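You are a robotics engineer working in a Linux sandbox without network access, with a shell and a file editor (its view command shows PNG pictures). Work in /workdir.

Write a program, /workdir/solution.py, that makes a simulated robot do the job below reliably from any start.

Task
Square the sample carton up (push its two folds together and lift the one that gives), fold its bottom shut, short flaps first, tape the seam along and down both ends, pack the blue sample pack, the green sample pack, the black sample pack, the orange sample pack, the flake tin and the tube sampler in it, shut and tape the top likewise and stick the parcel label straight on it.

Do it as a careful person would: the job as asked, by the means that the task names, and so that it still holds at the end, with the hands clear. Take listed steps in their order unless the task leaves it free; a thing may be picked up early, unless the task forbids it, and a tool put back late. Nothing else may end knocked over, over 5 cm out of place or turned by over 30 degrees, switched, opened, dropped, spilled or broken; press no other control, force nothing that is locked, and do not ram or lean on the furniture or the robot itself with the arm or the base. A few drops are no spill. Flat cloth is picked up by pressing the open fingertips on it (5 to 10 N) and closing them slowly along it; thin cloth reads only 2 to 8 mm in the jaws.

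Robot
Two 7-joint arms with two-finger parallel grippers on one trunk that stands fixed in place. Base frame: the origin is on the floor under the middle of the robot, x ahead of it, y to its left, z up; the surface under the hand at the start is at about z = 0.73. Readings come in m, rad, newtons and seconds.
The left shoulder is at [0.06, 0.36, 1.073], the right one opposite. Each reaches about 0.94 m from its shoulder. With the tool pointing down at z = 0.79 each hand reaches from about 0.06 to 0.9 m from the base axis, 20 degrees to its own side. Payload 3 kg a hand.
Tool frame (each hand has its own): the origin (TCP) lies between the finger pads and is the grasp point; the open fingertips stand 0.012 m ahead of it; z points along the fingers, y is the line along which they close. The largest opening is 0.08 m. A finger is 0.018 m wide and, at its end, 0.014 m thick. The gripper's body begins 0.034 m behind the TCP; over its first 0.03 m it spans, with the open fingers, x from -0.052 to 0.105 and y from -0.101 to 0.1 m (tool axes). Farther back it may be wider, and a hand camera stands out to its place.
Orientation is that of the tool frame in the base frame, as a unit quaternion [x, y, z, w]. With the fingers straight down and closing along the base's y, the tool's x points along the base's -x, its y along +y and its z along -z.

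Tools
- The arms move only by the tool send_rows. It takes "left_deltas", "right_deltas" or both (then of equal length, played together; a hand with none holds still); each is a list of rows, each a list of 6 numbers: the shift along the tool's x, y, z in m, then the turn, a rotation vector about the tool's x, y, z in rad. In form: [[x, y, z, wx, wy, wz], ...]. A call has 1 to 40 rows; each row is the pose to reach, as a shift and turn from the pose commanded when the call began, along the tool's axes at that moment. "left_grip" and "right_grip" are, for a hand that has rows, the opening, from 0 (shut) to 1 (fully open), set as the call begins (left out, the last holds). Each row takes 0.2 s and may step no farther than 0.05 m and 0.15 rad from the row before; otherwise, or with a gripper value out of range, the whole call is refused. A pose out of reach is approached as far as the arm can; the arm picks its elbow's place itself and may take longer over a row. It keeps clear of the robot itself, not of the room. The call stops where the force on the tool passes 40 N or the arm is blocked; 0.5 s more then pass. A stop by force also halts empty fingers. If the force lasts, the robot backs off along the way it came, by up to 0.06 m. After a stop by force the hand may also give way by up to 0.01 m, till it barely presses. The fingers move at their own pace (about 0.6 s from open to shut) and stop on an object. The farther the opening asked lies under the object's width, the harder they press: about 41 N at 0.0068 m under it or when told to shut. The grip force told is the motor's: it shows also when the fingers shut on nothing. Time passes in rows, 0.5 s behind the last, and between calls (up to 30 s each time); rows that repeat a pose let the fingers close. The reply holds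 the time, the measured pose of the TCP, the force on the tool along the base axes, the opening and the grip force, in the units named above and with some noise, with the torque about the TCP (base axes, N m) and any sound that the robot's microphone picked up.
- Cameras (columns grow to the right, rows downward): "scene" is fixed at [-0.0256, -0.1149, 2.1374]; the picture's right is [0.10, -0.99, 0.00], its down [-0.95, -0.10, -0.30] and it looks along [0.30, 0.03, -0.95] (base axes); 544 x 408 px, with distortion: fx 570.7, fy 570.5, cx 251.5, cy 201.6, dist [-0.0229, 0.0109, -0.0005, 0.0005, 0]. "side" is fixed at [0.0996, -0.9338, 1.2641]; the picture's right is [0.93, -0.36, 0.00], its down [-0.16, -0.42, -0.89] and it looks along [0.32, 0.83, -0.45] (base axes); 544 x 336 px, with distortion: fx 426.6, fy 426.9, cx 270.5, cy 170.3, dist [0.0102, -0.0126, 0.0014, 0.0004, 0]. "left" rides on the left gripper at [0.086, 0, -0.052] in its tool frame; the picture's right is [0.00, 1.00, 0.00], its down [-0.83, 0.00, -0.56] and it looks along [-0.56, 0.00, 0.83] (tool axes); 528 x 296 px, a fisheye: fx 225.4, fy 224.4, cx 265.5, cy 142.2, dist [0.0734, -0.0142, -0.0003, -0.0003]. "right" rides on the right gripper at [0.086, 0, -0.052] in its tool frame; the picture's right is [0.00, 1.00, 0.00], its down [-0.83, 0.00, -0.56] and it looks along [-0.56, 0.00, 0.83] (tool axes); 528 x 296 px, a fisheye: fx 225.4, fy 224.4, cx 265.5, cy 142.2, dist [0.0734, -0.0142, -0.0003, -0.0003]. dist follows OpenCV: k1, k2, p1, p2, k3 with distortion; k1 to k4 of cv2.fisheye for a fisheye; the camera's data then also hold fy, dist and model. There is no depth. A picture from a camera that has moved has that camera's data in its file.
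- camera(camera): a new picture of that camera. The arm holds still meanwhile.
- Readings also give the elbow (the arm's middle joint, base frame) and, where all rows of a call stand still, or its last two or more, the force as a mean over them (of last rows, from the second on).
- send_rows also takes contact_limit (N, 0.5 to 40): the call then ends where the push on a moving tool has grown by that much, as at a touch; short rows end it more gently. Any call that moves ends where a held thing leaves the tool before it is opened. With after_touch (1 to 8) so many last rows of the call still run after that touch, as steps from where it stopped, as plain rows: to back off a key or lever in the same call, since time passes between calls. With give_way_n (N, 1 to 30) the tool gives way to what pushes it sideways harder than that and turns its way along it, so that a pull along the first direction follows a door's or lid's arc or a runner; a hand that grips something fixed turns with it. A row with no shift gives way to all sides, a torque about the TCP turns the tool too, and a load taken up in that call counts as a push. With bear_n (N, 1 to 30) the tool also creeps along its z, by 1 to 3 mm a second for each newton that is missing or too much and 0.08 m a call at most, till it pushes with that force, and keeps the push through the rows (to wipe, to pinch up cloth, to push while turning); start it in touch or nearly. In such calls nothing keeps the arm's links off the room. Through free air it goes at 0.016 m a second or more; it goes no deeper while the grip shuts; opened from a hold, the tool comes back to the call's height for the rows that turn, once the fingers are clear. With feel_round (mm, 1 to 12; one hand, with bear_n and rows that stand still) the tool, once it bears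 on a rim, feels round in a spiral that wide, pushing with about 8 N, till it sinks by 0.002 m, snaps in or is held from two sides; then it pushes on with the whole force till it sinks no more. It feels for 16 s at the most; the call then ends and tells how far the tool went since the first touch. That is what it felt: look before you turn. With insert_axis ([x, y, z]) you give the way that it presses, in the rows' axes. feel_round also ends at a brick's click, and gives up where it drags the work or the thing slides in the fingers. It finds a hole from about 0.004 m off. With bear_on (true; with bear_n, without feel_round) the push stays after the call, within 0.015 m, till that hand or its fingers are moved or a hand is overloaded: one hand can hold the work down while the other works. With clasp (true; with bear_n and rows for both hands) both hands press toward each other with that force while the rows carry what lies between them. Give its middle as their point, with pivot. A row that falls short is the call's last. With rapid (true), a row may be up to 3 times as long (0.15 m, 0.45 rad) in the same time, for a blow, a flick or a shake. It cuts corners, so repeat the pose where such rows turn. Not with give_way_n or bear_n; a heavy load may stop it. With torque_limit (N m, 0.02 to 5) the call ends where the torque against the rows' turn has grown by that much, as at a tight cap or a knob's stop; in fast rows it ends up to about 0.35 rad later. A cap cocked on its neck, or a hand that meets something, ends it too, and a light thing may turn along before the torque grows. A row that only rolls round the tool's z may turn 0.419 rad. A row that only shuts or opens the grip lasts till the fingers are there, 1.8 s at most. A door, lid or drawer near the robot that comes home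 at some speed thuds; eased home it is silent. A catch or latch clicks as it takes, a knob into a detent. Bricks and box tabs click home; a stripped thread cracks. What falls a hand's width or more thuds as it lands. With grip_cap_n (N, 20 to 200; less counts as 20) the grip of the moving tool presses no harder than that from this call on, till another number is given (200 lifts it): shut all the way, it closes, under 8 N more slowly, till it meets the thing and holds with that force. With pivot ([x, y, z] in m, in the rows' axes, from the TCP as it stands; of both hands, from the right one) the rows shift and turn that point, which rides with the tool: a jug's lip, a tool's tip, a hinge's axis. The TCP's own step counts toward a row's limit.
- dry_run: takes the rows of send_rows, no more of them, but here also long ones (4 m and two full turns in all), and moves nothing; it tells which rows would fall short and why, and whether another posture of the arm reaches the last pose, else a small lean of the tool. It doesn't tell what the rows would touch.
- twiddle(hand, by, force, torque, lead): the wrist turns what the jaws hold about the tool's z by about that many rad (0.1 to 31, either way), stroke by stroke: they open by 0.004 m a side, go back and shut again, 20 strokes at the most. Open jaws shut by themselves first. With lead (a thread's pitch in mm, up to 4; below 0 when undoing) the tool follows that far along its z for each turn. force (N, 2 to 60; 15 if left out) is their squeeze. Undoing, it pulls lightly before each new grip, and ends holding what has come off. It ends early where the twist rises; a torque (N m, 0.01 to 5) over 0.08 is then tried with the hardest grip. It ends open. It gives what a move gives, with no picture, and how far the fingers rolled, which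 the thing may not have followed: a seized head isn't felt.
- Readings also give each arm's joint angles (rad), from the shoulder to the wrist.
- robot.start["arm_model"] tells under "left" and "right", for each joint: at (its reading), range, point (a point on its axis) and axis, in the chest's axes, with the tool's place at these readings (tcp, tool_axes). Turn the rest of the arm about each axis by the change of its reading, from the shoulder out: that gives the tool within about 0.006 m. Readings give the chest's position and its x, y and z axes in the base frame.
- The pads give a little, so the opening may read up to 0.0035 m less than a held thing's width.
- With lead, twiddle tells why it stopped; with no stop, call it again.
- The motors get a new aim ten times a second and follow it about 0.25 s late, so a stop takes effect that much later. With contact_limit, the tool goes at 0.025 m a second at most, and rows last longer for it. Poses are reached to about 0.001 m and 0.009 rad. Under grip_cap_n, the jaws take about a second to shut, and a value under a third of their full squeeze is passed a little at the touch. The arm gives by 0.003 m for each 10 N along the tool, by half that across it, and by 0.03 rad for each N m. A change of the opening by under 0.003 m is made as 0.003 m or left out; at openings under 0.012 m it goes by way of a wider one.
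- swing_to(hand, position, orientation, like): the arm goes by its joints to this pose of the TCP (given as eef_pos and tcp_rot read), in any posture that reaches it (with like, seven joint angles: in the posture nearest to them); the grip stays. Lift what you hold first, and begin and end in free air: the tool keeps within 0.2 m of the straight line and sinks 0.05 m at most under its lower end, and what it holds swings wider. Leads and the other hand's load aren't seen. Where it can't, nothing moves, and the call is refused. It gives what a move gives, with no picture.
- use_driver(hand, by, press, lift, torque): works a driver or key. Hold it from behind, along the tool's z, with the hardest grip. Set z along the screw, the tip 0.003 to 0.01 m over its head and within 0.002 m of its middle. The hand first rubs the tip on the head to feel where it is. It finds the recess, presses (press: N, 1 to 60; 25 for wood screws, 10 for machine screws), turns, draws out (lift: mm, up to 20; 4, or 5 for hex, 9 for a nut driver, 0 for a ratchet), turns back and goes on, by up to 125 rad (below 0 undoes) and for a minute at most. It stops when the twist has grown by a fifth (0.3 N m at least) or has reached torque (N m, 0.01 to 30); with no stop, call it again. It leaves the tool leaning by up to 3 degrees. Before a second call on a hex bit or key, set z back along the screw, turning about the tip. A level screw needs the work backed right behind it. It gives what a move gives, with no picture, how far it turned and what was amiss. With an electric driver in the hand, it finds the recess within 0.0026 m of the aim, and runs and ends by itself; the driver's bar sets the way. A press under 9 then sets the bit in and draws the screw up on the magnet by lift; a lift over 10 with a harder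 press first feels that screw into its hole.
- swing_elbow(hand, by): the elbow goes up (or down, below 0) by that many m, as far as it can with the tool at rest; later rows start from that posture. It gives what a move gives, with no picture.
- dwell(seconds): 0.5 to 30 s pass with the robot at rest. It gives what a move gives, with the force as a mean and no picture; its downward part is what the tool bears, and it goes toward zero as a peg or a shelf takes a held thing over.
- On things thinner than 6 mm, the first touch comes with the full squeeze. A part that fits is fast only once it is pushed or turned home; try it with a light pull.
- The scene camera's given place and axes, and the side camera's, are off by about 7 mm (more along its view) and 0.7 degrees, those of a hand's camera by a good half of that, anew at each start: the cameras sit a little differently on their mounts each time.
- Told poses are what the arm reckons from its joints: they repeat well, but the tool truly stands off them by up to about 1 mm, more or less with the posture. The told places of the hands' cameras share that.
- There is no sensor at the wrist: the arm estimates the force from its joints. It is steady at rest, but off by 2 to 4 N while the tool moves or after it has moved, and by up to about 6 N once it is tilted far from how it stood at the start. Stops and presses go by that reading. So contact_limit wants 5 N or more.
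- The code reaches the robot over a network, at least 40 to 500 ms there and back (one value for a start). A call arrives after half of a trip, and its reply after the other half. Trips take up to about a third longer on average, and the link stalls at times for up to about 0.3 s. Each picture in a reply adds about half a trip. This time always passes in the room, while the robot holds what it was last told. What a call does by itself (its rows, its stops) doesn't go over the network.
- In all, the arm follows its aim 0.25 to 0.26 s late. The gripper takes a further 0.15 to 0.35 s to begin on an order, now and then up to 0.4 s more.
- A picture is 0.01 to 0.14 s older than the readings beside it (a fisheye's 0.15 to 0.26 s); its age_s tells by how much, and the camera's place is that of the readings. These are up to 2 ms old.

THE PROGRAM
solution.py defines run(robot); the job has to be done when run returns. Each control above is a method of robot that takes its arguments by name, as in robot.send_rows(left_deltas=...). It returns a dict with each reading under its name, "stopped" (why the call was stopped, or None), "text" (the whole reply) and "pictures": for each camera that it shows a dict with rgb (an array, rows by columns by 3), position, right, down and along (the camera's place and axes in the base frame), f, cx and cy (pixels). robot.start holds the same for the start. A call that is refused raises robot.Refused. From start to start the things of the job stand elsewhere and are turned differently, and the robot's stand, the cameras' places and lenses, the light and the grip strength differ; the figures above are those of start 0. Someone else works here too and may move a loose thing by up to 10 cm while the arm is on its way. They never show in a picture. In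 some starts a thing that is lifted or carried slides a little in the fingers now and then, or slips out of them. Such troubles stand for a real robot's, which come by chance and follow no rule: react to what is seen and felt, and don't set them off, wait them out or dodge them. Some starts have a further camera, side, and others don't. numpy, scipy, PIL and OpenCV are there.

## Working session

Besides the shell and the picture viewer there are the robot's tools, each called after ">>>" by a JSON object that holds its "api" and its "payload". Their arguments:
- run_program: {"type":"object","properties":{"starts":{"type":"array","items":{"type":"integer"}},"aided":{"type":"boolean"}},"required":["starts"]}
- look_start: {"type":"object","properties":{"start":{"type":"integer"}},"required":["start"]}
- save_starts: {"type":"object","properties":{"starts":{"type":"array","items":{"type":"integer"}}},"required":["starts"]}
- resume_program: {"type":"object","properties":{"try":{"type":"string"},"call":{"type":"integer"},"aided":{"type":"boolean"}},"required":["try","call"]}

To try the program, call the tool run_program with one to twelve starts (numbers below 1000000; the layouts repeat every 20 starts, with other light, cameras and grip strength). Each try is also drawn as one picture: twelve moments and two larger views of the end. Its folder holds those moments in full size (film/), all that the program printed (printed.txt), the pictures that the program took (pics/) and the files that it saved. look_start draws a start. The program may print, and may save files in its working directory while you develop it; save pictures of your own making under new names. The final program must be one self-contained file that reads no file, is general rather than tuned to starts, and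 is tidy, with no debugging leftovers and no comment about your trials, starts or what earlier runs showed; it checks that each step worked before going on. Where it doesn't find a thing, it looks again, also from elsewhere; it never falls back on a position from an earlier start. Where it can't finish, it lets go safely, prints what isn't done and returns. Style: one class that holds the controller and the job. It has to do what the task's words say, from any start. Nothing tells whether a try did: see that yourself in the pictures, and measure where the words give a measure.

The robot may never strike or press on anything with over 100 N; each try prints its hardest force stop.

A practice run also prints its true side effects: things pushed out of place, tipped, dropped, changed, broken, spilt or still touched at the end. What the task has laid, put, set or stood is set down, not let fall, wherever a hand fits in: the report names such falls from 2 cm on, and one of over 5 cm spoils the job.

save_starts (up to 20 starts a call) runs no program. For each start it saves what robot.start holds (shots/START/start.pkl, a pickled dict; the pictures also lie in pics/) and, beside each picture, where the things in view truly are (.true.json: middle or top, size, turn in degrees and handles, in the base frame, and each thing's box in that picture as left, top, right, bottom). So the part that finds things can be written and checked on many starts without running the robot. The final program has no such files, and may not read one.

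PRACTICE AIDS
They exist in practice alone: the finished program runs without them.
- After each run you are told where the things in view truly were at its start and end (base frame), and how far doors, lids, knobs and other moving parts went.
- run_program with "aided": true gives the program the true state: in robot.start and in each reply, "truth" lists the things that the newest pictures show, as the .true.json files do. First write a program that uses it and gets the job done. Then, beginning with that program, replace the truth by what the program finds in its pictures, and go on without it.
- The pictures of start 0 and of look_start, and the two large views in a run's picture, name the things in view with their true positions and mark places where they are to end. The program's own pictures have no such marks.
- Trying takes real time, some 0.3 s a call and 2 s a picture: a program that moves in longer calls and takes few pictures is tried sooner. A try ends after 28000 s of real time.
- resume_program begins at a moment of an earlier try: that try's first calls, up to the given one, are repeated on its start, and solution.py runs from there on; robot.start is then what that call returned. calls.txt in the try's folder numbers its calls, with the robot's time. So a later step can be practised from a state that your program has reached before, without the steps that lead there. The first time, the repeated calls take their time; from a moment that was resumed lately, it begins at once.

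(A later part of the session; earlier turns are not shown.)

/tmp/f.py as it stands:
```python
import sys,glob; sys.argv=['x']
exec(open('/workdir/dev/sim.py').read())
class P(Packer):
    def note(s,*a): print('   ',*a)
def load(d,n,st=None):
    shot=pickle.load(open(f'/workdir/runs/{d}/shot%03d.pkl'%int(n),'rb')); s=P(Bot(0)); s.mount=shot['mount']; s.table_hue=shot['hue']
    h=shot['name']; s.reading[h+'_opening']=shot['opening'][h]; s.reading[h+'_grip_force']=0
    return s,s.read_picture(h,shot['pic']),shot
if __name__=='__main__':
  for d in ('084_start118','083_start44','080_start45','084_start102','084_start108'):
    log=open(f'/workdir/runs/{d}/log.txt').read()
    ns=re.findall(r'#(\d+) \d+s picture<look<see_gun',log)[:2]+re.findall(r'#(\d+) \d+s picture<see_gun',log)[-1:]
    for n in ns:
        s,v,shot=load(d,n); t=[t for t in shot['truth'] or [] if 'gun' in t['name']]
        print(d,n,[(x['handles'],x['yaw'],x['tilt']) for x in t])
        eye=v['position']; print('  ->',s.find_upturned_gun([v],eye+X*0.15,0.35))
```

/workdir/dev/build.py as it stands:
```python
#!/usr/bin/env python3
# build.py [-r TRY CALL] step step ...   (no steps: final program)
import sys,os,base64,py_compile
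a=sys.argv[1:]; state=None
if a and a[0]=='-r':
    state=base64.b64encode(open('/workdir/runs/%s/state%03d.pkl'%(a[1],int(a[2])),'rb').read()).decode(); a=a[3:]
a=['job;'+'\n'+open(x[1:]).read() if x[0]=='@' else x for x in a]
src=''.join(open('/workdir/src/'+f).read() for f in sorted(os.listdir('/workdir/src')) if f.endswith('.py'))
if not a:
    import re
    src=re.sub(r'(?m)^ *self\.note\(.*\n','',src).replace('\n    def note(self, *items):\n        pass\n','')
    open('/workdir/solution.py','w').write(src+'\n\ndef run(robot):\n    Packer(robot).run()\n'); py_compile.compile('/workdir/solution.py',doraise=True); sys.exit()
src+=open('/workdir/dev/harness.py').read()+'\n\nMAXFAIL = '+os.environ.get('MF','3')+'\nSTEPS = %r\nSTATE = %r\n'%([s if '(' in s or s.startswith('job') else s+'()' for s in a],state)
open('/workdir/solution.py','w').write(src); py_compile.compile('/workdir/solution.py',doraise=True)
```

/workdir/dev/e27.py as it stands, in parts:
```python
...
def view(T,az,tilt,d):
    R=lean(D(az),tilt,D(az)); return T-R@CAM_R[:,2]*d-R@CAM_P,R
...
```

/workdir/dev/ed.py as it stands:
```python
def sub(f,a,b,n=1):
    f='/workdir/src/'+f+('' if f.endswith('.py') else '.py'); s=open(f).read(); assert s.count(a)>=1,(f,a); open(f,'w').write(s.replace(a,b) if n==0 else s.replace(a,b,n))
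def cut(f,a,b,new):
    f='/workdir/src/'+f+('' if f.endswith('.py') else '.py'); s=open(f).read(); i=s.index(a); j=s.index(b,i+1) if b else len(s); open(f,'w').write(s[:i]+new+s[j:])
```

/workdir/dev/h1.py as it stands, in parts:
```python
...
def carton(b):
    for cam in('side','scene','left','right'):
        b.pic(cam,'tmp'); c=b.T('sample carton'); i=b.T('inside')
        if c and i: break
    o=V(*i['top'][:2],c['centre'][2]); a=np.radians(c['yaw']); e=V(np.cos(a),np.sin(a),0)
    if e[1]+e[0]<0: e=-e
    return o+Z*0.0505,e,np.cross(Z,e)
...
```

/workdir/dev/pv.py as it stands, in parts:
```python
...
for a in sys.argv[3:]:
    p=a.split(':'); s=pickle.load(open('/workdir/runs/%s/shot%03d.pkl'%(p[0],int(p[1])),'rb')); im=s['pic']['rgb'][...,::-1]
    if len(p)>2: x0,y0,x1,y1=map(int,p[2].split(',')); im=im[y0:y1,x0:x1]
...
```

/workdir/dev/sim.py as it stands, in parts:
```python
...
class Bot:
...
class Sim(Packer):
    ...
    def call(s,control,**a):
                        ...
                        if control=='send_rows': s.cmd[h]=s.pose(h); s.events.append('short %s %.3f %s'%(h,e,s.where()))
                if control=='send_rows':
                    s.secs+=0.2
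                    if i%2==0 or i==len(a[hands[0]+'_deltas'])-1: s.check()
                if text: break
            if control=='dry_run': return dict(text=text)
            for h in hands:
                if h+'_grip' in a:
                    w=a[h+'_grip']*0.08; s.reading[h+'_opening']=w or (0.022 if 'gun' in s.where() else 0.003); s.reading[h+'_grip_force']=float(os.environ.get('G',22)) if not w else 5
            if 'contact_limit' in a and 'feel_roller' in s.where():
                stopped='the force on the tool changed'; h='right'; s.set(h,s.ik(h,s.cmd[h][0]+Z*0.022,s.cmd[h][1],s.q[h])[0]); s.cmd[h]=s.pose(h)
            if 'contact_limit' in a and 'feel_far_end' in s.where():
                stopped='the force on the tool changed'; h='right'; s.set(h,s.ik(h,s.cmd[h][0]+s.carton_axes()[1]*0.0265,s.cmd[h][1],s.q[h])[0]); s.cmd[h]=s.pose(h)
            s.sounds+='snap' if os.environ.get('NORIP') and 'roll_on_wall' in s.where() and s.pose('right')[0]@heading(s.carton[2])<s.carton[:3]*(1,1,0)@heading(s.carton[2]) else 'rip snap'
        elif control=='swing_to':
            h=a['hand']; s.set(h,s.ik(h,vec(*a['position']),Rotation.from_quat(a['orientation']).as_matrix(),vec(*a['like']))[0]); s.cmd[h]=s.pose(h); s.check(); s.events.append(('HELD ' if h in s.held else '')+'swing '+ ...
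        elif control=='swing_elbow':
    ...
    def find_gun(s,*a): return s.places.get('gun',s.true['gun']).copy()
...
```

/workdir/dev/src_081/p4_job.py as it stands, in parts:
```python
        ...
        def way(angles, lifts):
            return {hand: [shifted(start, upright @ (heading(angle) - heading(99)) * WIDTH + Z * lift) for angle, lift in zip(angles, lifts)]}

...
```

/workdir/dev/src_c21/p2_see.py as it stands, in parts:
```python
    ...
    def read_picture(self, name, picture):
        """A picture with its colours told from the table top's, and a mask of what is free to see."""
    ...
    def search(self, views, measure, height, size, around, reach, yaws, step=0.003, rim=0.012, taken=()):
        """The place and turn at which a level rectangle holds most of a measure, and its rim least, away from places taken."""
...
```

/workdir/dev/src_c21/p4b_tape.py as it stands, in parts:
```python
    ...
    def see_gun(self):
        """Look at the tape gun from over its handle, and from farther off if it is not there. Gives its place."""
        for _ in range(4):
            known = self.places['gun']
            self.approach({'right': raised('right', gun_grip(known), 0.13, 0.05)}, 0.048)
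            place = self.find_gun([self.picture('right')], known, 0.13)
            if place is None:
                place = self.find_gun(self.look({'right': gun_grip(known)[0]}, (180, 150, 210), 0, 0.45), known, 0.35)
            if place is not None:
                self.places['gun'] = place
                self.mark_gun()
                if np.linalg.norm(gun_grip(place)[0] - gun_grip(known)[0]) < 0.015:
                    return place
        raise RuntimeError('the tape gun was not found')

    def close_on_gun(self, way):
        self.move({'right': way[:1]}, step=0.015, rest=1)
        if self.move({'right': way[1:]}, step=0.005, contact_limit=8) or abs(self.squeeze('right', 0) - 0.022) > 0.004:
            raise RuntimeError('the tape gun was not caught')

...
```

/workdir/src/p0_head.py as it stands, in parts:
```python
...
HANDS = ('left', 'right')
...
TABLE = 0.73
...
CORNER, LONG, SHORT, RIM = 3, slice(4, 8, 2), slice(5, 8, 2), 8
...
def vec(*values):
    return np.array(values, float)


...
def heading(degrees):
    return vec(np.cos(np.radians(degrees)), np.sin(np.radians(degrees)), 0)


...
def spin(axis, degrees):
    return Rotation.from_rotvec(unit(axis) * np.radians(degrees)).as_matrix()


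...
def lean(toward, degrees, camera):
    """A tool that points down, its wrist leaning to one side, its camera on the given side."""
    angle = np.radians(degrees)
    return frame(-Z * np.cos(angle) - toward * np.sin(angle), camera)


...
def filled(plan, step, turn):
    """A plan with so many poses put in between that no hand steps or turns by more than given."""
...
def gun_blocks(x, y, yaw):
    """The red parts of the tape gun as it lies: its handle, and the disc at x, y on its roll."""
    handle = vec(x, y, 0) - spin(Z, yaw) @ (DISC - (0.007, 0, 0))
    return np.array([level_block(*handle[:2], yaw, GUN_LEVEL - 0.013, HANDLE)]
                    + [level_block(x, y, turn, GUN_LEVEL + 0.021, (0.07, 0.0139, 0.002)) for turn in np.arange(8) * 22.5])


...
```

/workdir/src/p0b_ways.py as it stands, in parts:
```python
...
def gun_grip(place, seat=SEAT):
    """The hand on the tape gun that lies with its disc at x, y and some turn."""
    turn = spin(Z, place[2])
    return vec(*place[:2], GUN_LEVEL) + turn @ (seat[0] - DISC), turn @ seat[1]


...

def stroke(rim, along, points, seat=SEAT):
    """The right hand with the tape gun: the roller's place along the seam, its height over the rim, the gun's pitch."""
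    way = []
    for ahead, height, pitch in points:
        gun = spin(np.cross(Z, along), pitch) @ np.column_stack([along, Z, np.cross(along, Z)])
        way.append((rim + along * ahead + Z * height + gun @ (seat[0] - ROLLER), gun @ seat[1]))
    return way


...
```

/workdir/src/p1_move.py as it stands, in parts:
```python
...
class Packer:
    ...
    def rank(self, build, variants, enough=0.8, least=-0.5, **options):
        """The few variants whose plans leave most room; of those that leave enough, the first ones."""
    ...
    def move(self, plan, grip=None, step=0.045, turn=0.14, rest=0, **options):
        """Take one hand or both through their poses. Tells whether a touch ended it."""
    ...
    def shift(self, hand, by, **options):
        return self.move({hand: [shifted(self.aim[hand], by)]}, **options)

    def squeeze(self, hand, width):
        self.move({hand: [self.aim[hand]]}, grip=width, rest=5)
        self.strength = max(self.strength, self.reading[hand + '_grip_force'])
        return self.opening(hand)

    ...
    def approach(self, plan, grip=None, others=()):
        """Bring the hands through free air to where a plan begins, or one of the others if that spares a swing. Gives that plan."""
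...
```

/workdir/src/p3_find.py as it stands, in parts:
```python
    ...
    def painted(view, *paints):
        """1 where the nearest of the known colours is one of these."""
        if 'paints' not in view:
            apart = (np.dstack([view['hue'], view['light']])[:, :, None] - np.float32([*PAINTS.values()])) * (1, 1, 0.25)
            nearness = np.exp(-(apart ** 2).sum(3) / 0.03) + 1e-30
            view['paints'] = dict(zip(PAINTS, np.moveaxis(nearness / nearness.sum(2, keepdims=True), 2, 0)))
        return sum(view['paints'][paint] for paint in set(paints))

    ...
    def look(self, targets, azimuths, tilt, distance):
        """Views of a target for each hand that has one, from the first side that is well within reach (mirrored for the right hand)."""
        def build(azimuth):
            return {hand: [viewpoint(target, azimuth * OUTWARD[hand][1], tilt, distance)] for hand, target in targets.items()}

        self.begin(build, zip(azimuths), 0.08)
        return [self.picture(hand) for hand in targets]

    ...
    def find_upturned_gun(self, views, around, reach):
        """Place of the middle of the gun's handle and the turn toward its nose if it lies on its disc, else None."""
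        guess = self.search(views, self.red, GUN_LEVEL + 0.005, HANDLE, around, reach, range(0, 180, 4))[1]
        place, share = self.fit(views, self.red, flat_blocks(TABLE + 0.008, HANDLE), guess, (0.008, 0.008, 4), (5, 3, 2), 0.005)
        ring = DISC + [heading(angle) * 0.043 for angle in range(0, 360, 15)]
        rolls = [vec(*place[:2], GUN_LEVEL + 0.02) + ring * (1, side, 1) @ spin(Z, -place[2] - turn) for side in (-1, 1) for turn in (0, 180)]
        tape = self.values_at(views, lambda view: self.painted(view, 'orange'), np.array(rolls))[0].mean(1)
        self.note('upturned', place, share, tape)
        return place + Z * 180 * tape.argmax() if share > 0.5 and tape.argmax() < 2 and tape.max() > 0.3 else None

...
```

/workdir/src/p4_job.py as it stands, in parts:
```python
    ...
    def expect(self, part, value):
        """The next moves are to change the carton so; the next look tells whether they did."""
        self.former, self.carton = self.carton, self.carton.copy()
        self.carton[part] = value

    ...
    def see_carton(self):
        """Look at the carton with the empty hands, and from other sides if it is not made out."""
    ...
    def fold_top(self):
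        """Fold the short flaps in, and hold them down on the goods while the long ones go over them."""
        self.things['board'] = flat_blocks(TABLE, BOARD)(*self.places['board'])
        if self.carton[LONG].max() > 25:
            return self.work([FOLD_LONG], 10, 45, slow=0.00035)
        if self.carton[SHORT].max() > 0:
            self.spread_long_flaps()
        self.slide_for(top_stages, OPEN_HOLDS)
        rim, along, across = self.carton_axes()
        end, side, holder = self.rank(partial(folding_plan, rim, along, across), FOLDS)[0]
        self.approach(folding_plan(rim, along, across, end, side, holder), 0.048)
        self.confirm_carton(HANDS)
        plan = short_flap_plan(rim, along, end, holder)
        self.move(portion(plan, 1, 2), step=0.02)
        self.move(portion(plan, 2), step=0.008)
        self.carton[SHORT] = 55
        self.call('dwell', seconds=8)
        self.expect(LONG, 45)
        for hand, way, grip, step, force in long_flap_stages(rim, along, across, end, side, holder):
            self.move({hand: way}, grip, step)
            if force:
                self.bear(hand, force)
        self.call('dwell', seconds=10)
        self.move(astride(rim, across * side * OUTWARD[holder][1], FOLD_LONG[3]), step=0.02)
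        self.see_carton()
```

View /workdir/v/a.png

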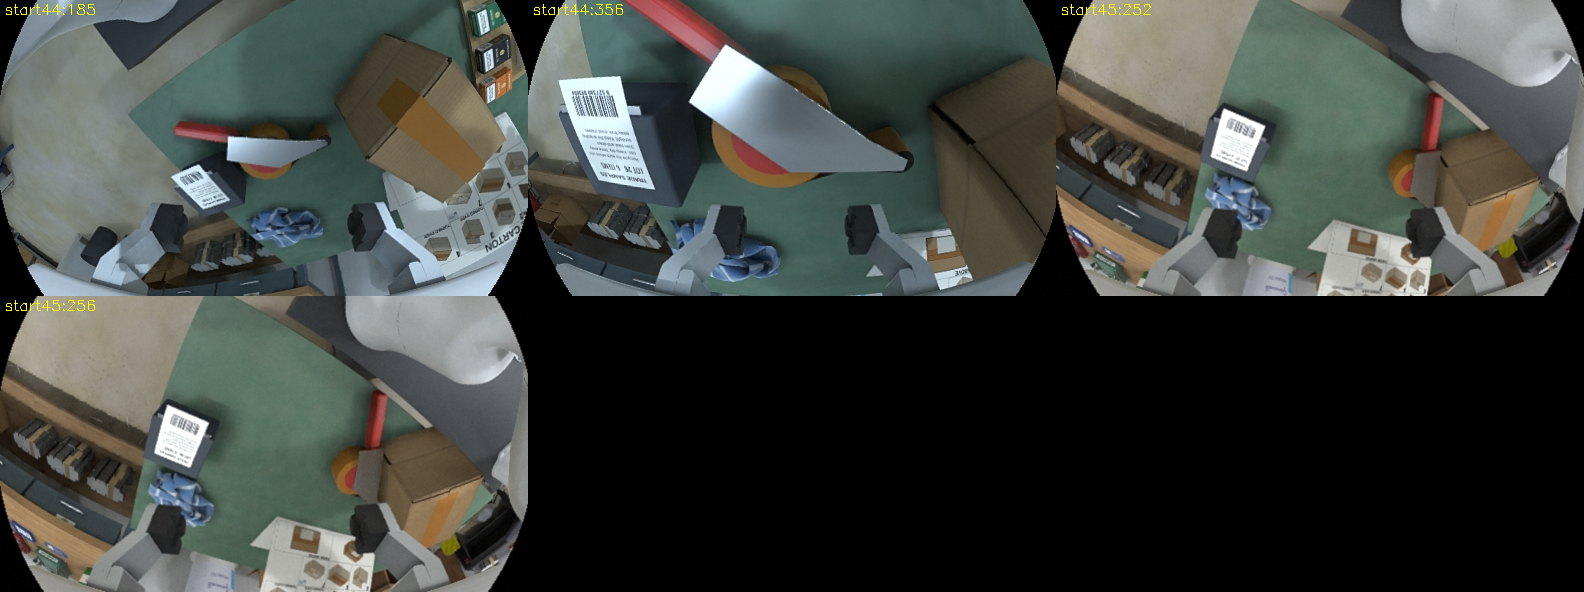

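```bash
cd /workdir && cat > /tmp/e3.py <<'EOF'
exec(open('/workdir/dev/ed.py').read())
sub('p3_find', "lambda view: self.painted(view, 'orange'), np.array(rolls))", "lambda view: view['hue'] @ (1, -1) > 0.7, np.array(rolls))")
sub('p3_find', "if share > 0.5 and tape.argmax() < 2 and tape.max() > 0.3", "if share > 0.3 and tape.argmax() < 2 and tape.max() > 0.25")
sub('p0b_ways', "def stroke(", '''def tumbling_plan(handle, goal, hand, camera):
    """A hand stands the upturned gun on its nose by the end of its handle, swings it past upright and lays it down at the goal."""
    def arc(middle, yaw, side, *steps):
        forward = heading(yaw)
        nose = vec(*middle[:2], TABLE) + forward * 0.242
        return [(nose + spin(np.cross(Z, forward), angle) @ (Z * 0.021 - forward * 0.287) + Z * lift, lean(-forward, tilt, forward * side))
                for angle, tilt, lift in steps]

    up = arc(handle, handle[2], camera, (0, 0, 0.08), (0, 0, 0), (25, 0, 0), (50, 0, 0), (70, 0, 0), (80, 0, 0.06))
    down = arc(gun_blocks(*goal)[0, 0], goal[2], -camera,
               (80, 0, 0.06), (75, 40, 0.05), (75, 40, 0.008), (55, 40, 0.003), (35, 20, 0.005), (15, 0, 0.007), (0, 0, 0.008))
    return {hand: up[:2] + filled({hand: up[1:] + down}, 0.2, 0.6)[hand]}


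def stroke(''')
sub('p4b_tape', """                place = self.find_gun(self.look({'right': gun_grip(known)[0]}, (180, 150, 210), 0, 0.45), known, 0.35)
""", """                views = self.look({'right': gun_grip(known)[0]}, (180, 150, 210), 0, 0.45)
                place = self.find_gun(views, known, 0.35)
                if place is None and self.gun_out and (handle := self.find_upturned_gun(views, known, 0.35)) is not None:
                    self.tumble_gun(handle)
""")
sub('p4b_tape', "    def close_on_gun(", '''    def tumble_gun(self, handle):
        """Turn the upturned gun over. It is held loosely, so that it swivels between the fingers."""
        self.things.pop('gun', None)
        goals = self.places['gun home'] + np.outer((0, 0.05, 0.1, 0.15), X)
        goal, *hold = self.rank(partial(tumbling_plan, handle), product(goals, HANDS[::-1], (-1, 1)), 0.3)[0]
        (hand, way), = self.approach(tumbling_plan(handle, goal, *hold), 0.07).items()
        if self.move({hand: way[1:2]}, step=0.005, contact_limit=8) or self.squeeze(hand, 0.018) < 0.02:
            raise RuntimeError('the tape gun was not caught')
        self.move({hand: way[2:]}, step=0.012, turn=0.08, rest=1)
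        self.places['gun'] = goal
        self.squeeze(hand, 0.048)
        self.shift(hand, Z * 0.08)

    def close_on_gun(''')
EOF
python3 /tmp/e3.py && python3 /tmp/f.py 2>&1 | grep -v "^0" && cat > /tmp/g.py <<'EOF'
import sys; sys.argv=['x']
exec(open('/workdir/dev/sim.py').read())
class P(Packer):
    def note(s,*a): print('   ',*a)
import glob
for d in sorted(glob.glob('/workdir/runs/084*')):
    st=sorted(glob.glob(d+'/state*.pkl'))[-1]
    s=P(Bot(0)); s.__dict__.update(pickle.load(open(st,'rb'))); s.held={}; s.things.pop('gun',None)
    home=s.places['gun home']; print(d[-8:],home)
    for off,yaw in (((-0.14,-0.08),45),):
        handle=vec(*(home[:2]+off),yaw); goals=home+np.outer((0,0.05,0.1,0.15),X)
        try: s.rank(partial(tumbling_plan,handle),product(goals,HANDS[::-1],(-1,1)),0.3)
        except OutOfReach: print('    out',handle)
EOF
python3 /tmp/g.py; grep -h "^gun " runs/083_start44/log.txt | head -2; grep -h "^gun " runs/080_start45/log.txt | head -2; grep -h "^gun " runs/084_start118/log.txt | head -2
```

```text
    upturned [ 0.492 -0.347 37.523] 0.8405797101449275 [0.417 0.    0.044 0.   ]
  -> [ 0.492 -0.347 37.523]
    upturned [ 0.492 -0.347 37.53 ] 0.8405797101449275 [0.417 0.    0.083 0.   ]
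  -> [ 0.492 -0.347 37.53 ]
    upturned [ 0.509 -0.322 49.667] 0.11320754716981132 [0.125 0.    0.208 0.   ]
  -> None
    upturned [ 0.342 -0.427 50.477] 0.391304347826087 [0.24  0.    0.042 0.   ]
  -> None
    upturned [ 0.343 -0.426 50.482] 0.38571428571428573 [0.229 0.    0.042 0.   ]
  -> None
    upturned [ 0.362 -0.428 49.495] 0.6458333333333334 [0.415 0.    0.079 0.   ]
  -> [ 0.362 -0.428 49.495]
    upturned [ 0.234 -0.235 37.127] 0.9558823529411765 [0.417 0.    0.01  0.   ]
  -> [ 0.234 -0.235 37.127]
    upturned [ 0.234 -0.236 37.72 ] 0.9264705882352942 [0.403 0.    0.    0.   ]
  -> [ 0.234 -0.236 37.72 ]
    upturned [ 0.422 -0.213 43.192] 0.22058823529411764 [0.    0.153 0.    0.236]
  -> None
    upturned [ 0.355 -0.345  3.419] 0.75 [0.523 0.    0.708 0.   ]
  -> None
    upturned [  0.336  -0.352 168.821] 0.7446808510638298 [0.    0.551 0.    0.708]
  -> None
start102 [ 0.452 -0.311  3.35 ]
    out [ 0.312 -0.391 45.   ]
start103 [ 0.53  -0.267  2.077]
    rank (array([ 0.58 , -0.267,  2.077]), 'right', -1) [-0.038 -0.07  -0.119 -0.306]
start104 [ 0.485 -0.315  2.345]
    rank (array([ 0.485, -0.315,  2.345]), 'right', -1) [-0.079 -0.077 -0.29  -0.382]
start105 [ 0.43  -0.365  0.115]
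    out [ 0.29  -0.445 45.   ]
start107 [ 0.485 -0.241 -0.477]
    rank (array([ 0.485, -0.241, -0.477]), 'right', -1) [ 0.   0.   0.  -0.1]
start108 [  0.439  -0.342 -11.438]
    out [ 0.299 -0.422 45.   ]
start109 [ 0.712 -0.265 -5.717]
    rank (array([ 0.712, -0.265, -5.717]), 'right', 1) [-0.202 -0.215 -2.    -2.   ]
start113 [ 0.516 -0.229  0.897]
    rank (array([ 0.516, -0.229,  0.897]), 'right', -1) [-0.103 -0.103 -0.103 -0.103]
start114 [ 0.521 -0.263  5.365]
    rank (array([ 0.521, -0.263,  5.365]), 'right', -1) [-0.367 -0.367 -0.367 -0.367]
start115 [ 0.538 -0.224 -3.494]
    rank (array([ 0.538, -0.224, -3.494]), 'right', -1) [-0.002 -0.002 -0.002 -0.002]
start117 [ 0.735 -0.269 -0.284]
    rank (array([ 0.735, -0.269, -0.284]), 'right', 1) [-0.287 -0.295 -2.    -2.   ]
start118 [ 0.638 -0.221  2.799]
    rank (array([ 0.638, -0.221,  2.799]), 'right', 1) [0.3   0.3   0.225 0.249]
gun [ 0.4547 -0.3123  2.6682] 0.613 0.444
gun [ 0.4573 -0.3122  2.204 ] 0.804 0.761
gun [ 0.431  -0.3955  3.3632] 0.818 0.611
gun [ 0.4293 -0.3977  1.6951] 0.831 0.955
gun [ 0.6355 -0.2408  3.0455] 0.842 0.951
gun [ 0.6382 -0.2405  2.7987] 0.793 0.87
```

```bash
cd /workdir && python3 - <<'EOF'
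exec(open('/workdir/dev/ed.py').read())
sub('p3_find', "tape.max() > 0.25", "tape.max() > 0.2")
EOF
grep -n "==== end" runs/084_start118/log.txt | head -8; sed -n '219,220p' runs/084_start118/calls.txt; MF=3 python3 dev/build.py -r 084_start118 219 'put_gun_back()' 'take_gun()' 'put_gun_back()'
```

```text
21:==== end 0 finding the things True call 9 cpu 2.35
91:==== end 1 squaring the carton up True call 43 cpu 5.749
118:==== end 2 standing it up True call 56 cpu 4.875
140:==== end 3 spreading the long bottom flaps True call 67 cpu 1.617
168:==== end 4 folding the short bottom flaps True call 80 cpu 2.287
198:==== end 5 folding the long bottom flaps True call 94 cpu 2.269
420:==== end 6 taping the bottom True call 219 cpu 15.553
599:==== end 7 turning the carton over True call 316 cpu 19.723
219 412.2 s camera
220 419.7 s send_rows
```

>>> {"api": "resume_program", "payload": {"try": "084_start118", "call": 219, "aided": true}}

```text
start 118: the program ran to its end; ended at 480 s after 23 calls; force stops 0; side effects: none; picture: runs/085_start118/film.png
truly, at the start (base frame, m): sample carton middle [0.58, 0.1, 0.732], turned -90.0 degrees; sample pack middle [0.466, 0.293, 0.752], turned 5.0 degrees; sample carton inside top [0.535, 0.1, 0.813], turned -90.0 degrees; sample pack middle [0.553, 0.3, 0.752], turned 5.0 degrees; sample pack middle [0.641, 0.307, 0.752], turned 5.0 degrees; sample pack middle [0.729, 0.314, 0.752], turned 5.0 degrees; flake tin middle [0.508, 0.418, 0.753], turned -85.0 degrees; tube sampler middle [0.657, 0.43, 0.757], turned -85.0 degrees; parcel label middle [0.61, -0.413, 0.805], turned -85.0 degrees; sample carton back bottom flap middle [0.489, -0.06, 0.741], turned to 0.0 degrees (shut 90.0, open 0.0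); sample board middle [0.593, 0.355, 0.735], turned -85.0 degrees; sample carton right bottom flap middle [0.493, -0.095, 0.735], turned to -0.0 degrees (shut 90.0, open 0.0); sample carton back wall middle [0.58, -0.06, 0.741], turned to 178.0 degrees (shut 90.0, open 0.0); sample carton front bottom flap middle [0.489, 0.1, 0.732], turned to 0.0 degrees (shut 90.0, open 0.0); sample carton back top flap middle [0.671, -0.06, 0.741], turned to 0.0 degrees (shut 90.0, open 0.0); sample carton left bottom flap middle [0.493, 0.135, 0.738], turned to 0.0 degrees (shut 90.0, open 0.0)
truly, at the end (base frame, m): sample carton middle [0.556, 0.12, 0.861], turned -170.0 degrees; sample pack middle [0.466, 0.293, 0.752], turned 5.0 degrees; sample carton inside top [0.571, 0.039, 0.906], turned -170.0 degrees; sample pack middle [0.565, 0.327, 0.752], turned 8.0 degrees; sample pack middle [0.641, 0.307, 0.752], turned 5.0 degrees; sample pack middle [0.729, 0.314, 0.752], turned 5.0 degrees; flake tin middle [0.508, 0.418, 0.753], turned -85.0 degrees; tube sampler middle [0.657, 0.43, 0.757], turned -85.0 degrees; parcel label middle [0.61, -0.413, 0.805], turned -85.0 degrees; sample carton back bottom flap middle [0.578, -0.001, 0.912], turned to 90.2 degrees (shut 90.0, open 0.0); sample carton back wall middle [0.585, -0.041, 0.861], turned to 90.2 degrees (shut 90.0, open 0.0); sample carton right bottom flap middle [0.496, 0.025, 0.908], turned to 90.0 degrees (shut 90.0, open 0.0); red tape gun middle [0.517, -0.327, 0.758], turned 102.0 degrees; sample carton left bottom flap middle [0.646, 0.053, 0.908], turned to 90.0 degrees (shut 90.0, open 0.0); label feeder middle [0.636, -0.411, 0.767], turned -85.0 degrees; sample carton front bottom flap middle [0.563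, 0.08, 0.912], turned to 90.3 degrees (shut 90.0, open 0.0)
truly, parts that move: sample carton back bottom flap turns from 90 (shut) to 0 (open) degrees: 0 at the start, -104 to 90.3 on the way, 90.2 at the end; sample carton right bottom flap turns from 90 (shut) to 0 (open) degrees: -0 at the start, -0 to 132.5 on the way, 90 at the end; sample carton back wall turns from 90 (shut) to 0 (open) degrees: 178 at the start, 45 to 178 on the way, 90.2 at the end; sample carton front bottom flap turns from 90 (shut) to 0 (open) degrees: 0 at the start, -104.3 to 90.3 on the way, 90.3 at the end; sample carton back top flap turns from 90 (shut) to 0 (open) degrees: 0 at the start, -0.2 to 1.5 on the way, 0.9 at the end; sample carton left bottom flap turns from 90 (shut) to 0 (open) degrees: 0 at the start, 0 to 133.8 on the way, 90 at the end; sample carton left wall turns from 90 (shut) to 0 (open) degrees: 2 at the start, 2 to 135 on the way, 89.8 at the end; sample carton left top flap turns from 90 (shut) to 0 (open) degrees: 0 at the start, 0 to 0 on the way, -0 at the end
CRASH RuntimeError('stopped in row 11 (right hand): the held thing left the tool; the commanded pose is now the measured one') [('<module>', 1), ('put_gun_back', 1612), ('take_gun', 1594), ('move', 2059), ('move', 778)]
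FAILED put_gun_back() call 242
```

```bash
cd /workdir; cut -c1-230 runs/085_start118/log.txt | grep -v "^      T bT"; ls runs/085_start118
```

```text
==== put_gun_back()
#220 416s glide<park<approach  l p[0.4211 0.5001 1.0991] F[ 0.1 -1.9 -0.3] o0.0800 
#221 418s glide<approach<see_gun  r p[ 0.5676 -0.2497  0.887 ] F[0.1 0.3 0.7] o0.0481 
#222 418s picture<see_gun<take_gun right 
gun [ 0.6113 -0.3083 -3.9967] 0.274 0.066
rank (180,) [1. 1. 1.]
#223 421s glide<approach<begin  r p[ 0.4013 -0.2504  1.0773] F[ 0.1 -0.9  0.2] o0.0800 
#224 421s picture<look<see_gun right 
gun [  0.4937  -0.3337 176.2247] 0.451 0.13
upturned [ 0.4909 -0.3471 37.3361] 0.855 [0.4167 0.     0.08   0.    ]
rank (array([ 0.6382, -0.2205,  2.7987]), 'right', 1) [0.3    0.3    0.2015 0.1936]
#225 427s glide<approach<tumble_gun  r p[ 0.4535 -0.3753  0.8318] F[ 1.7  0.4 -1. ] o0.0699 
#226 431s tumble_gun<see_gun<take_gun  r p[ 0.4556 -0.3741  0.7511] F[1.  0.5 0.7] o0.0699 
#227 433s squeeze<tumble_gun<see_gun  r p[ 0.4553 -0.3736  0.7511] F[0.1 1.1 1.7] o0.0220 
#228 442s tumble_gun<see_gun<take_gun  r p[ 0.6628 -0.218   1.0754] F[ 0.1 -0.2 -4.8] o0.0220 
#229 450s tumble_gun<see_gun<take_gun  r p[ 0.7145 -0.2431  1.0676] F[ 1.5  0.4 -3.8] o0.0220 
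#230 459s tumble_gun<see_gun<take_gun  r p[ 0.4761 -0.2544  0.78  ] F[ 1.1 -0.3 -1.9] o0.0220 
#231 461s tumble_gun<see_gun<take_gun  r p[ 0.4715 -0.2546  0.7585] F[-0.4  1.3 -1.7] o0.0220 
#232 463s squeeze<tumble_gun<see_gun  r p[ 0.4714 -0.2548  0.7589] F[ 0.  -0.1 -0.5] o0.0481 
#233 464s tumble_gun<see_gun<take_gun  r p[ 0.4712 -0.2541  0.8387] F[ 0.3  0.7 -1.6] o0.0481 
elbow [[ 1.768  0.862 -1.363  2.536  1.258  0.894 -0.63 ]] [[ 1.284   0.2471 -0.9388  2.6253  0.5103  0.4144 -0.1614]]
#234 465s lift_elbows<glide<approach  r p[ 0.4717 -0.2544  0.8392] F[ 0.8 -0.2 -0.2] o0.0481 
elbow [ 1.318  0.258 -0.97   2.62   0.525  0.428 -0.171]
#235 467s glide<approach<see_gun  r p[ 0.5719 -0.25    0.8869] F[ 0.2 -0.3 -1. ] o0.0481 
elbow [[ 1.161  0.38  -0.932  2.292  0.49   0.681 -0.178]] [[ 0.8567  0.2783 -0.632   2.3068  0.2733  0.631  -0.0282]]
#236 468s lift_elbows<glide<approach  r p[ 0.5717 -0.2496  0.8867] F[ 0.   0.  -0.7] o0.0481 
elbow [ 0.925  0.291 -0.696  2.307  0.312  0.634 -0.054]
#237 468s picture<see_gun<take_gun right 
gun [ 0.6477 -0.2195  2.7296] 0.775 0.986
rank (array([ 0.6477, -0.2195,  2.7296]),) [0.403  0.3898]
#238 470s close_on_gun<take_gun<put_gun_back  r p[ 0.5719 -0.2489  0.7989] F[ 0.3 -0.4  1.5] o0.0481 
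#239 473s close_on_gun<take_gun<put_gun_back  r p[ 0.5808 -0.2487  0.7571] F[ 0.5 -0.1 -0.5] o0.0481 
#240 475s squeeze<close_on_gun<take_gun  r p[ 0.5807 -0.2485  0.7573] F[ 1.  -1.3 -0.9] o0.0219 
#241 477s take_gun<put_gun_back<<module>  r p[ 0.5801 -0.249   0.8067] F[ 0.2  0.  -4.7] o0.0219 g34 M[ 0.18  0.13 -0.08] 
#242 480s take_gun<put_gun_back<<module>  r p[ 0.5802 -0.2493  1.1067] F[ 0.2  0.  -0.7] o0.0000 g27 M[ 0.29 -0.09  0.02] heard: thud / stopped in row 11 (right hand): the held thing left the tool; the commanded pose is now the me
FAILED RuntimeError('stopped in row 11 (right hand): the held thing left the tool; the commanded pose is now the measured one')
==== end put_gun_back() False call 242 cpu 1.588
calls.txt
film
film.png
ik.pkl
log.txt
pics
printed.txt
shot222.pkl
shot224.pkl
shot237.pkl
solution.py
state242.pkl
```

```bash
cd /workdir && cat > /tmp/h.py <<'EOF'
import sys,glob; sys.argv=['x']
exec(open('/workdir/dev/sim.py').read())
class P(Packer):
    def note(s,*a):
        if a[0]=='carton': print('     ',np.round(a[1][4:8]),round(a[2],2))
    def look(s,*a): return s.V
for d in ['084_start113','084_start117','084_start102','084_start115']:
    d='/workdir/runs/'+d; log=open(d+'/log.txt').read()
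    st=int(re.search(r'==== end 15 .*? call (\d+)',log)[1]); part=log[log.index('==== 16'):]
    part=part[part.index('bear<fold_top'):]
    ns=re.findall(r'#(\d+) \d+s picture<look<see_carton (\w+)',part)[:2]
    s=P(Bot(0)); s.__dict__.update(pickle.load(open(d+'/state%03d.pkl'%st,'rb'))); s.V=[]
    c=re.findall(r'carton \[([^\]]*)\]',log[:log.index('bear<fold_top')])[-1]; s.carton=np.array(c.split(),float)
    for n,h in ns:
        shot=pickle.load(open(d+'/shot%03d.pkl'%int(n),'rb')); s.reading[h+'_opening']=shot['opening'][h]; s.reading[h+'_grip_force']=0; s.V.append(s.read_picture(h,shot['pic']))
    s.carton[SHORT]=55; s.expect(LONG,45); print(d[-8:],[(t['name'][14:],t['now']) for t in shot['truth'] if 'top flap' in t['name']]); s.see_carton(); print('  ->',s.carton)
EOF
python3 /tmp/h.py
```

```text
start113 [('front top flap', 40.5), ('back top flap', -59.9), ('left top flap', 86.4), ('right top flap', 86.1)]
      [45. 62. 44. 63.] 0.44
      [-62.  55. -39.  55.] 0.45
      [-61.  62.  43.  63.] 0.61
      [ 33.  36. -44.  55.] 0.29
  -> [  0.48    0.028  19.516  89.358 -61.441  61.682  43.364  62.865   0.104]
start117 [('front top flap', 41.3), ('back top flap', -58.9), ('right top flap', 86.2), ('left top flap', 86.4)]
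      [42. 61. 86. 54.] 0.33
      [-60.  55. -63.  55.] 0.34
      [-70.  42.  49.  55.] 0.18
      [ 42.  58. -63.  55.] 0.51
  -> [  0.573  -0.101 -20.87   90.867  41.705  57.88  -62.596  55.143   0.104]
start102 [('back top flap', 47.1), ('front top flap', 47.2), ('left top flap', 87.5), ('right top flap', 87.5)]
      [50. 53. 49. 56.] 0.48
      [-74.  55. -38.  55.] 0.27
      [-82.  55.  49.  55.] 0.35
      [ 51.  53. -53.  55.] 0.37
  -> [  0.413  -0.11  -12.227  90.167  50.473  53.357  49.168  55.756   0.104]
start115 [('front top flap', 47.0), ('back top flap', 47.1), ('left top flap', 87.0), ('right top flap', 87.0)]
      [52. 55. 52. 65.] 0.52
      [-47.  55. -37.  55.] 0.29
      [-48.  55.  53.  55.] 0.4
      [ 52.  55. -37.  52.] 0.42
  -> [ 0.468  0.044 20.245 88.475 52.142 55.059 51.956 64.625  0.104]
```

```bash
cd /workdir && sed -i 's/s.carton\[SHORT\]=55/s.carton[SHORT]=85/' /tmp/h.py && python3 /tmp/h.py; grep -h -A3 "dwell\|s fold_top" runs/084_start113/log.txt | grep -A1 "s fold_top" | cut -c1-200 | head -30
```

```text
start113 [('front top flap', 40.5), ('back top flap', -59.9), ('left top flap', 86.4), ('right top flap', 86.1)]
      [44. 88. 44. 85.] 0.45
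      [-62.  85. -39.  85.] 0.45
      [-61.  88.  43.  85.] 0.64
      [ 33.  85. -44.  85.] 0.27
  -> [  0.48    0.028  19.581  89.349 -61.432  87.714  43.416  85.      0.104]
start117 [('front top flap', 41.3), ('back top flap', -58.9), ('right top flap', 86.2), ('left top flap', 86.4)]
      [42. 85. 86. 85.] 0.36
      [-60.  85. -63.  85.] 0.34
      [-78.  85.  71.  85.] 0.16
      [ 42.  85. -62.  85.] 0.49
  -> [  0.573  -0.101 -20.912  90.502  46.294  85.    -62.653  85.      0.104]
start102 [('back top flap', 47.1), ('front top flap', 47.2), ('left top flap', 87.5), ('right top flap', 87.5)]
      [50. 87. 49. 85.] 0.52
      [-74.  85. -38.  85.] 0.27
      [-82.  85.  49.  85.] 0.37
      [ 51.  85. -53.  88.] 0.38
  -> [  0.413  -0.11  -12.24   90.288  50.441  87.498  48.922  85.      0.104]
start115 [('front top flap', 47.0), ('back top flap', 47.1), ('left top flap', 87.0), ('right top flap', 87.0)]
      [52. 85. 52. 85.] 0.57
      [-47.  85. -37.  85.] 0.29
      [-45.  85.  51.  85.] 0.44
      [ 52.  85. -36.  85.] 0.44
  -> [ 0.468  0.044 20.244 88.434 52.363 85.    52.048 85.     0.104]
#367 841s fold_top  l p[0.6649 0.1053 0.8758] F[ 0.2 -1.7  1.3] o0.0483 r p[ 0.2798 -0.029   0.8765] F[1.7 0.6 0. ] o0.0478 
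#368 847s fold_top  l p[0.5438 0.0622 0.8438] F[-4.3 -5.4  7. ] o0.0483 r p[0.4009 0.0136 0.8437] F[3.7 1.6 5.3] o0.0478 
      T lT=92 rT=91 c=[0.447,0.116,0.782],19.0,90
#369 856s fold_top  
      T rT=92
#370 858s fold_top  l p[0.5651 0.0919 0.8509] F[-1.6 -1.5  7.4] o0.0483 
      T lT=94 rT=70 c=[0.446,0.116,0.782],20.0,90 in=[0.474,0.039,0.738]
#371 863s fold_top  r p[ 0.4742 -0.002   0.9123] F[ 0.6 -0.3 -0.7] o0.0798 
      T lT=52 rT=71
#372 866s fold_top  r p[0.4843 0.0022 0.8381] F[-3.2 -0.3  5.5] o0.0798 
      T bT=-69 lT=90 rT=102 c=[0.447,0.116,0.782],20.0,90 in=[0.475,0.039,0.738]
--
#374 874s fold_top  l p[0.4162 0.1976 0.8768] F[ 0.5 -2.3  1.8] o0.0483 r p[0.486  0.0027 0.8291] F[-3.7 -3.1 20.7] o0.0791 
      T bT=-76
#375 881s fold_top  l p[0.4592 0.0767 0.8535] F[ 1.5 -1.2  7. ] o0.0483 r p[0.4861 0.0028 0.8292] F[-2.8  0.2 19.7] o0.0789 
      T fT=85 c=[0.448,0.116,0.782],20.0,90
```

```bash
cd /workdir && python3 - <<'EOF'
exec(open('/workdir/dev/ed.py').read())
sub('p4_job', "        self.expect(LONG, 45)\n", "        self.expect(slice(4, 8), (45, 85, 45, 85))\n")
EOF
(timeout 500 python3 dev/sim.py -s 16-16 13 17 9 0 3 > /tmp/s1.txt 2>&1 &  timeout 500 python3 dev/sim.py -s 16-16 1 2 5 8 18 > /tmp/s2.txt 2>&1; wait); cat /tmp/s1.txt /tmp/s2.txt | cut -c1-220
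```

```text
## 13 ok cpu 47 slides 3
## 17 ok cpu 44 slides 4
## 9 ok cpu 50 slides 5
## 0 ok cpu 200 slides 4
## 3 ok cpu 43 slides 3
## 1 ok cpu 52 slides 2
## 2 ok cpu 170 slides 4
## 5 ok cpu 202 slides 3
## 8 ok cpu 61 slides 4
## 18 ok cpu 36 slides 2
```

```bash
cd /workdir && MF=12 python3 dev/build.py 0-19 && cat dev/sum.sh
```

```text
#!/bin/bash
n=${1:-$(ls /workdir/runs | tail -1 | cut -d_ -f1)}
for d in /workdir/runs/${n}_*; do echo "## $(basename $d) $(grep '^==== end' $d/log.txt | tail -1 | cut -c9-70) $(stat -c %y $d/log.txt | cut -c12-16)"; grep "TROUBLE\|NOT WORKED\|FAILED\|REFUSED" $d/log.txt | grep -v "^FAILED SystemExit" | sed 's/ (the readings.*//; s/; the commanded.*//' | cut -c1-150; done
```

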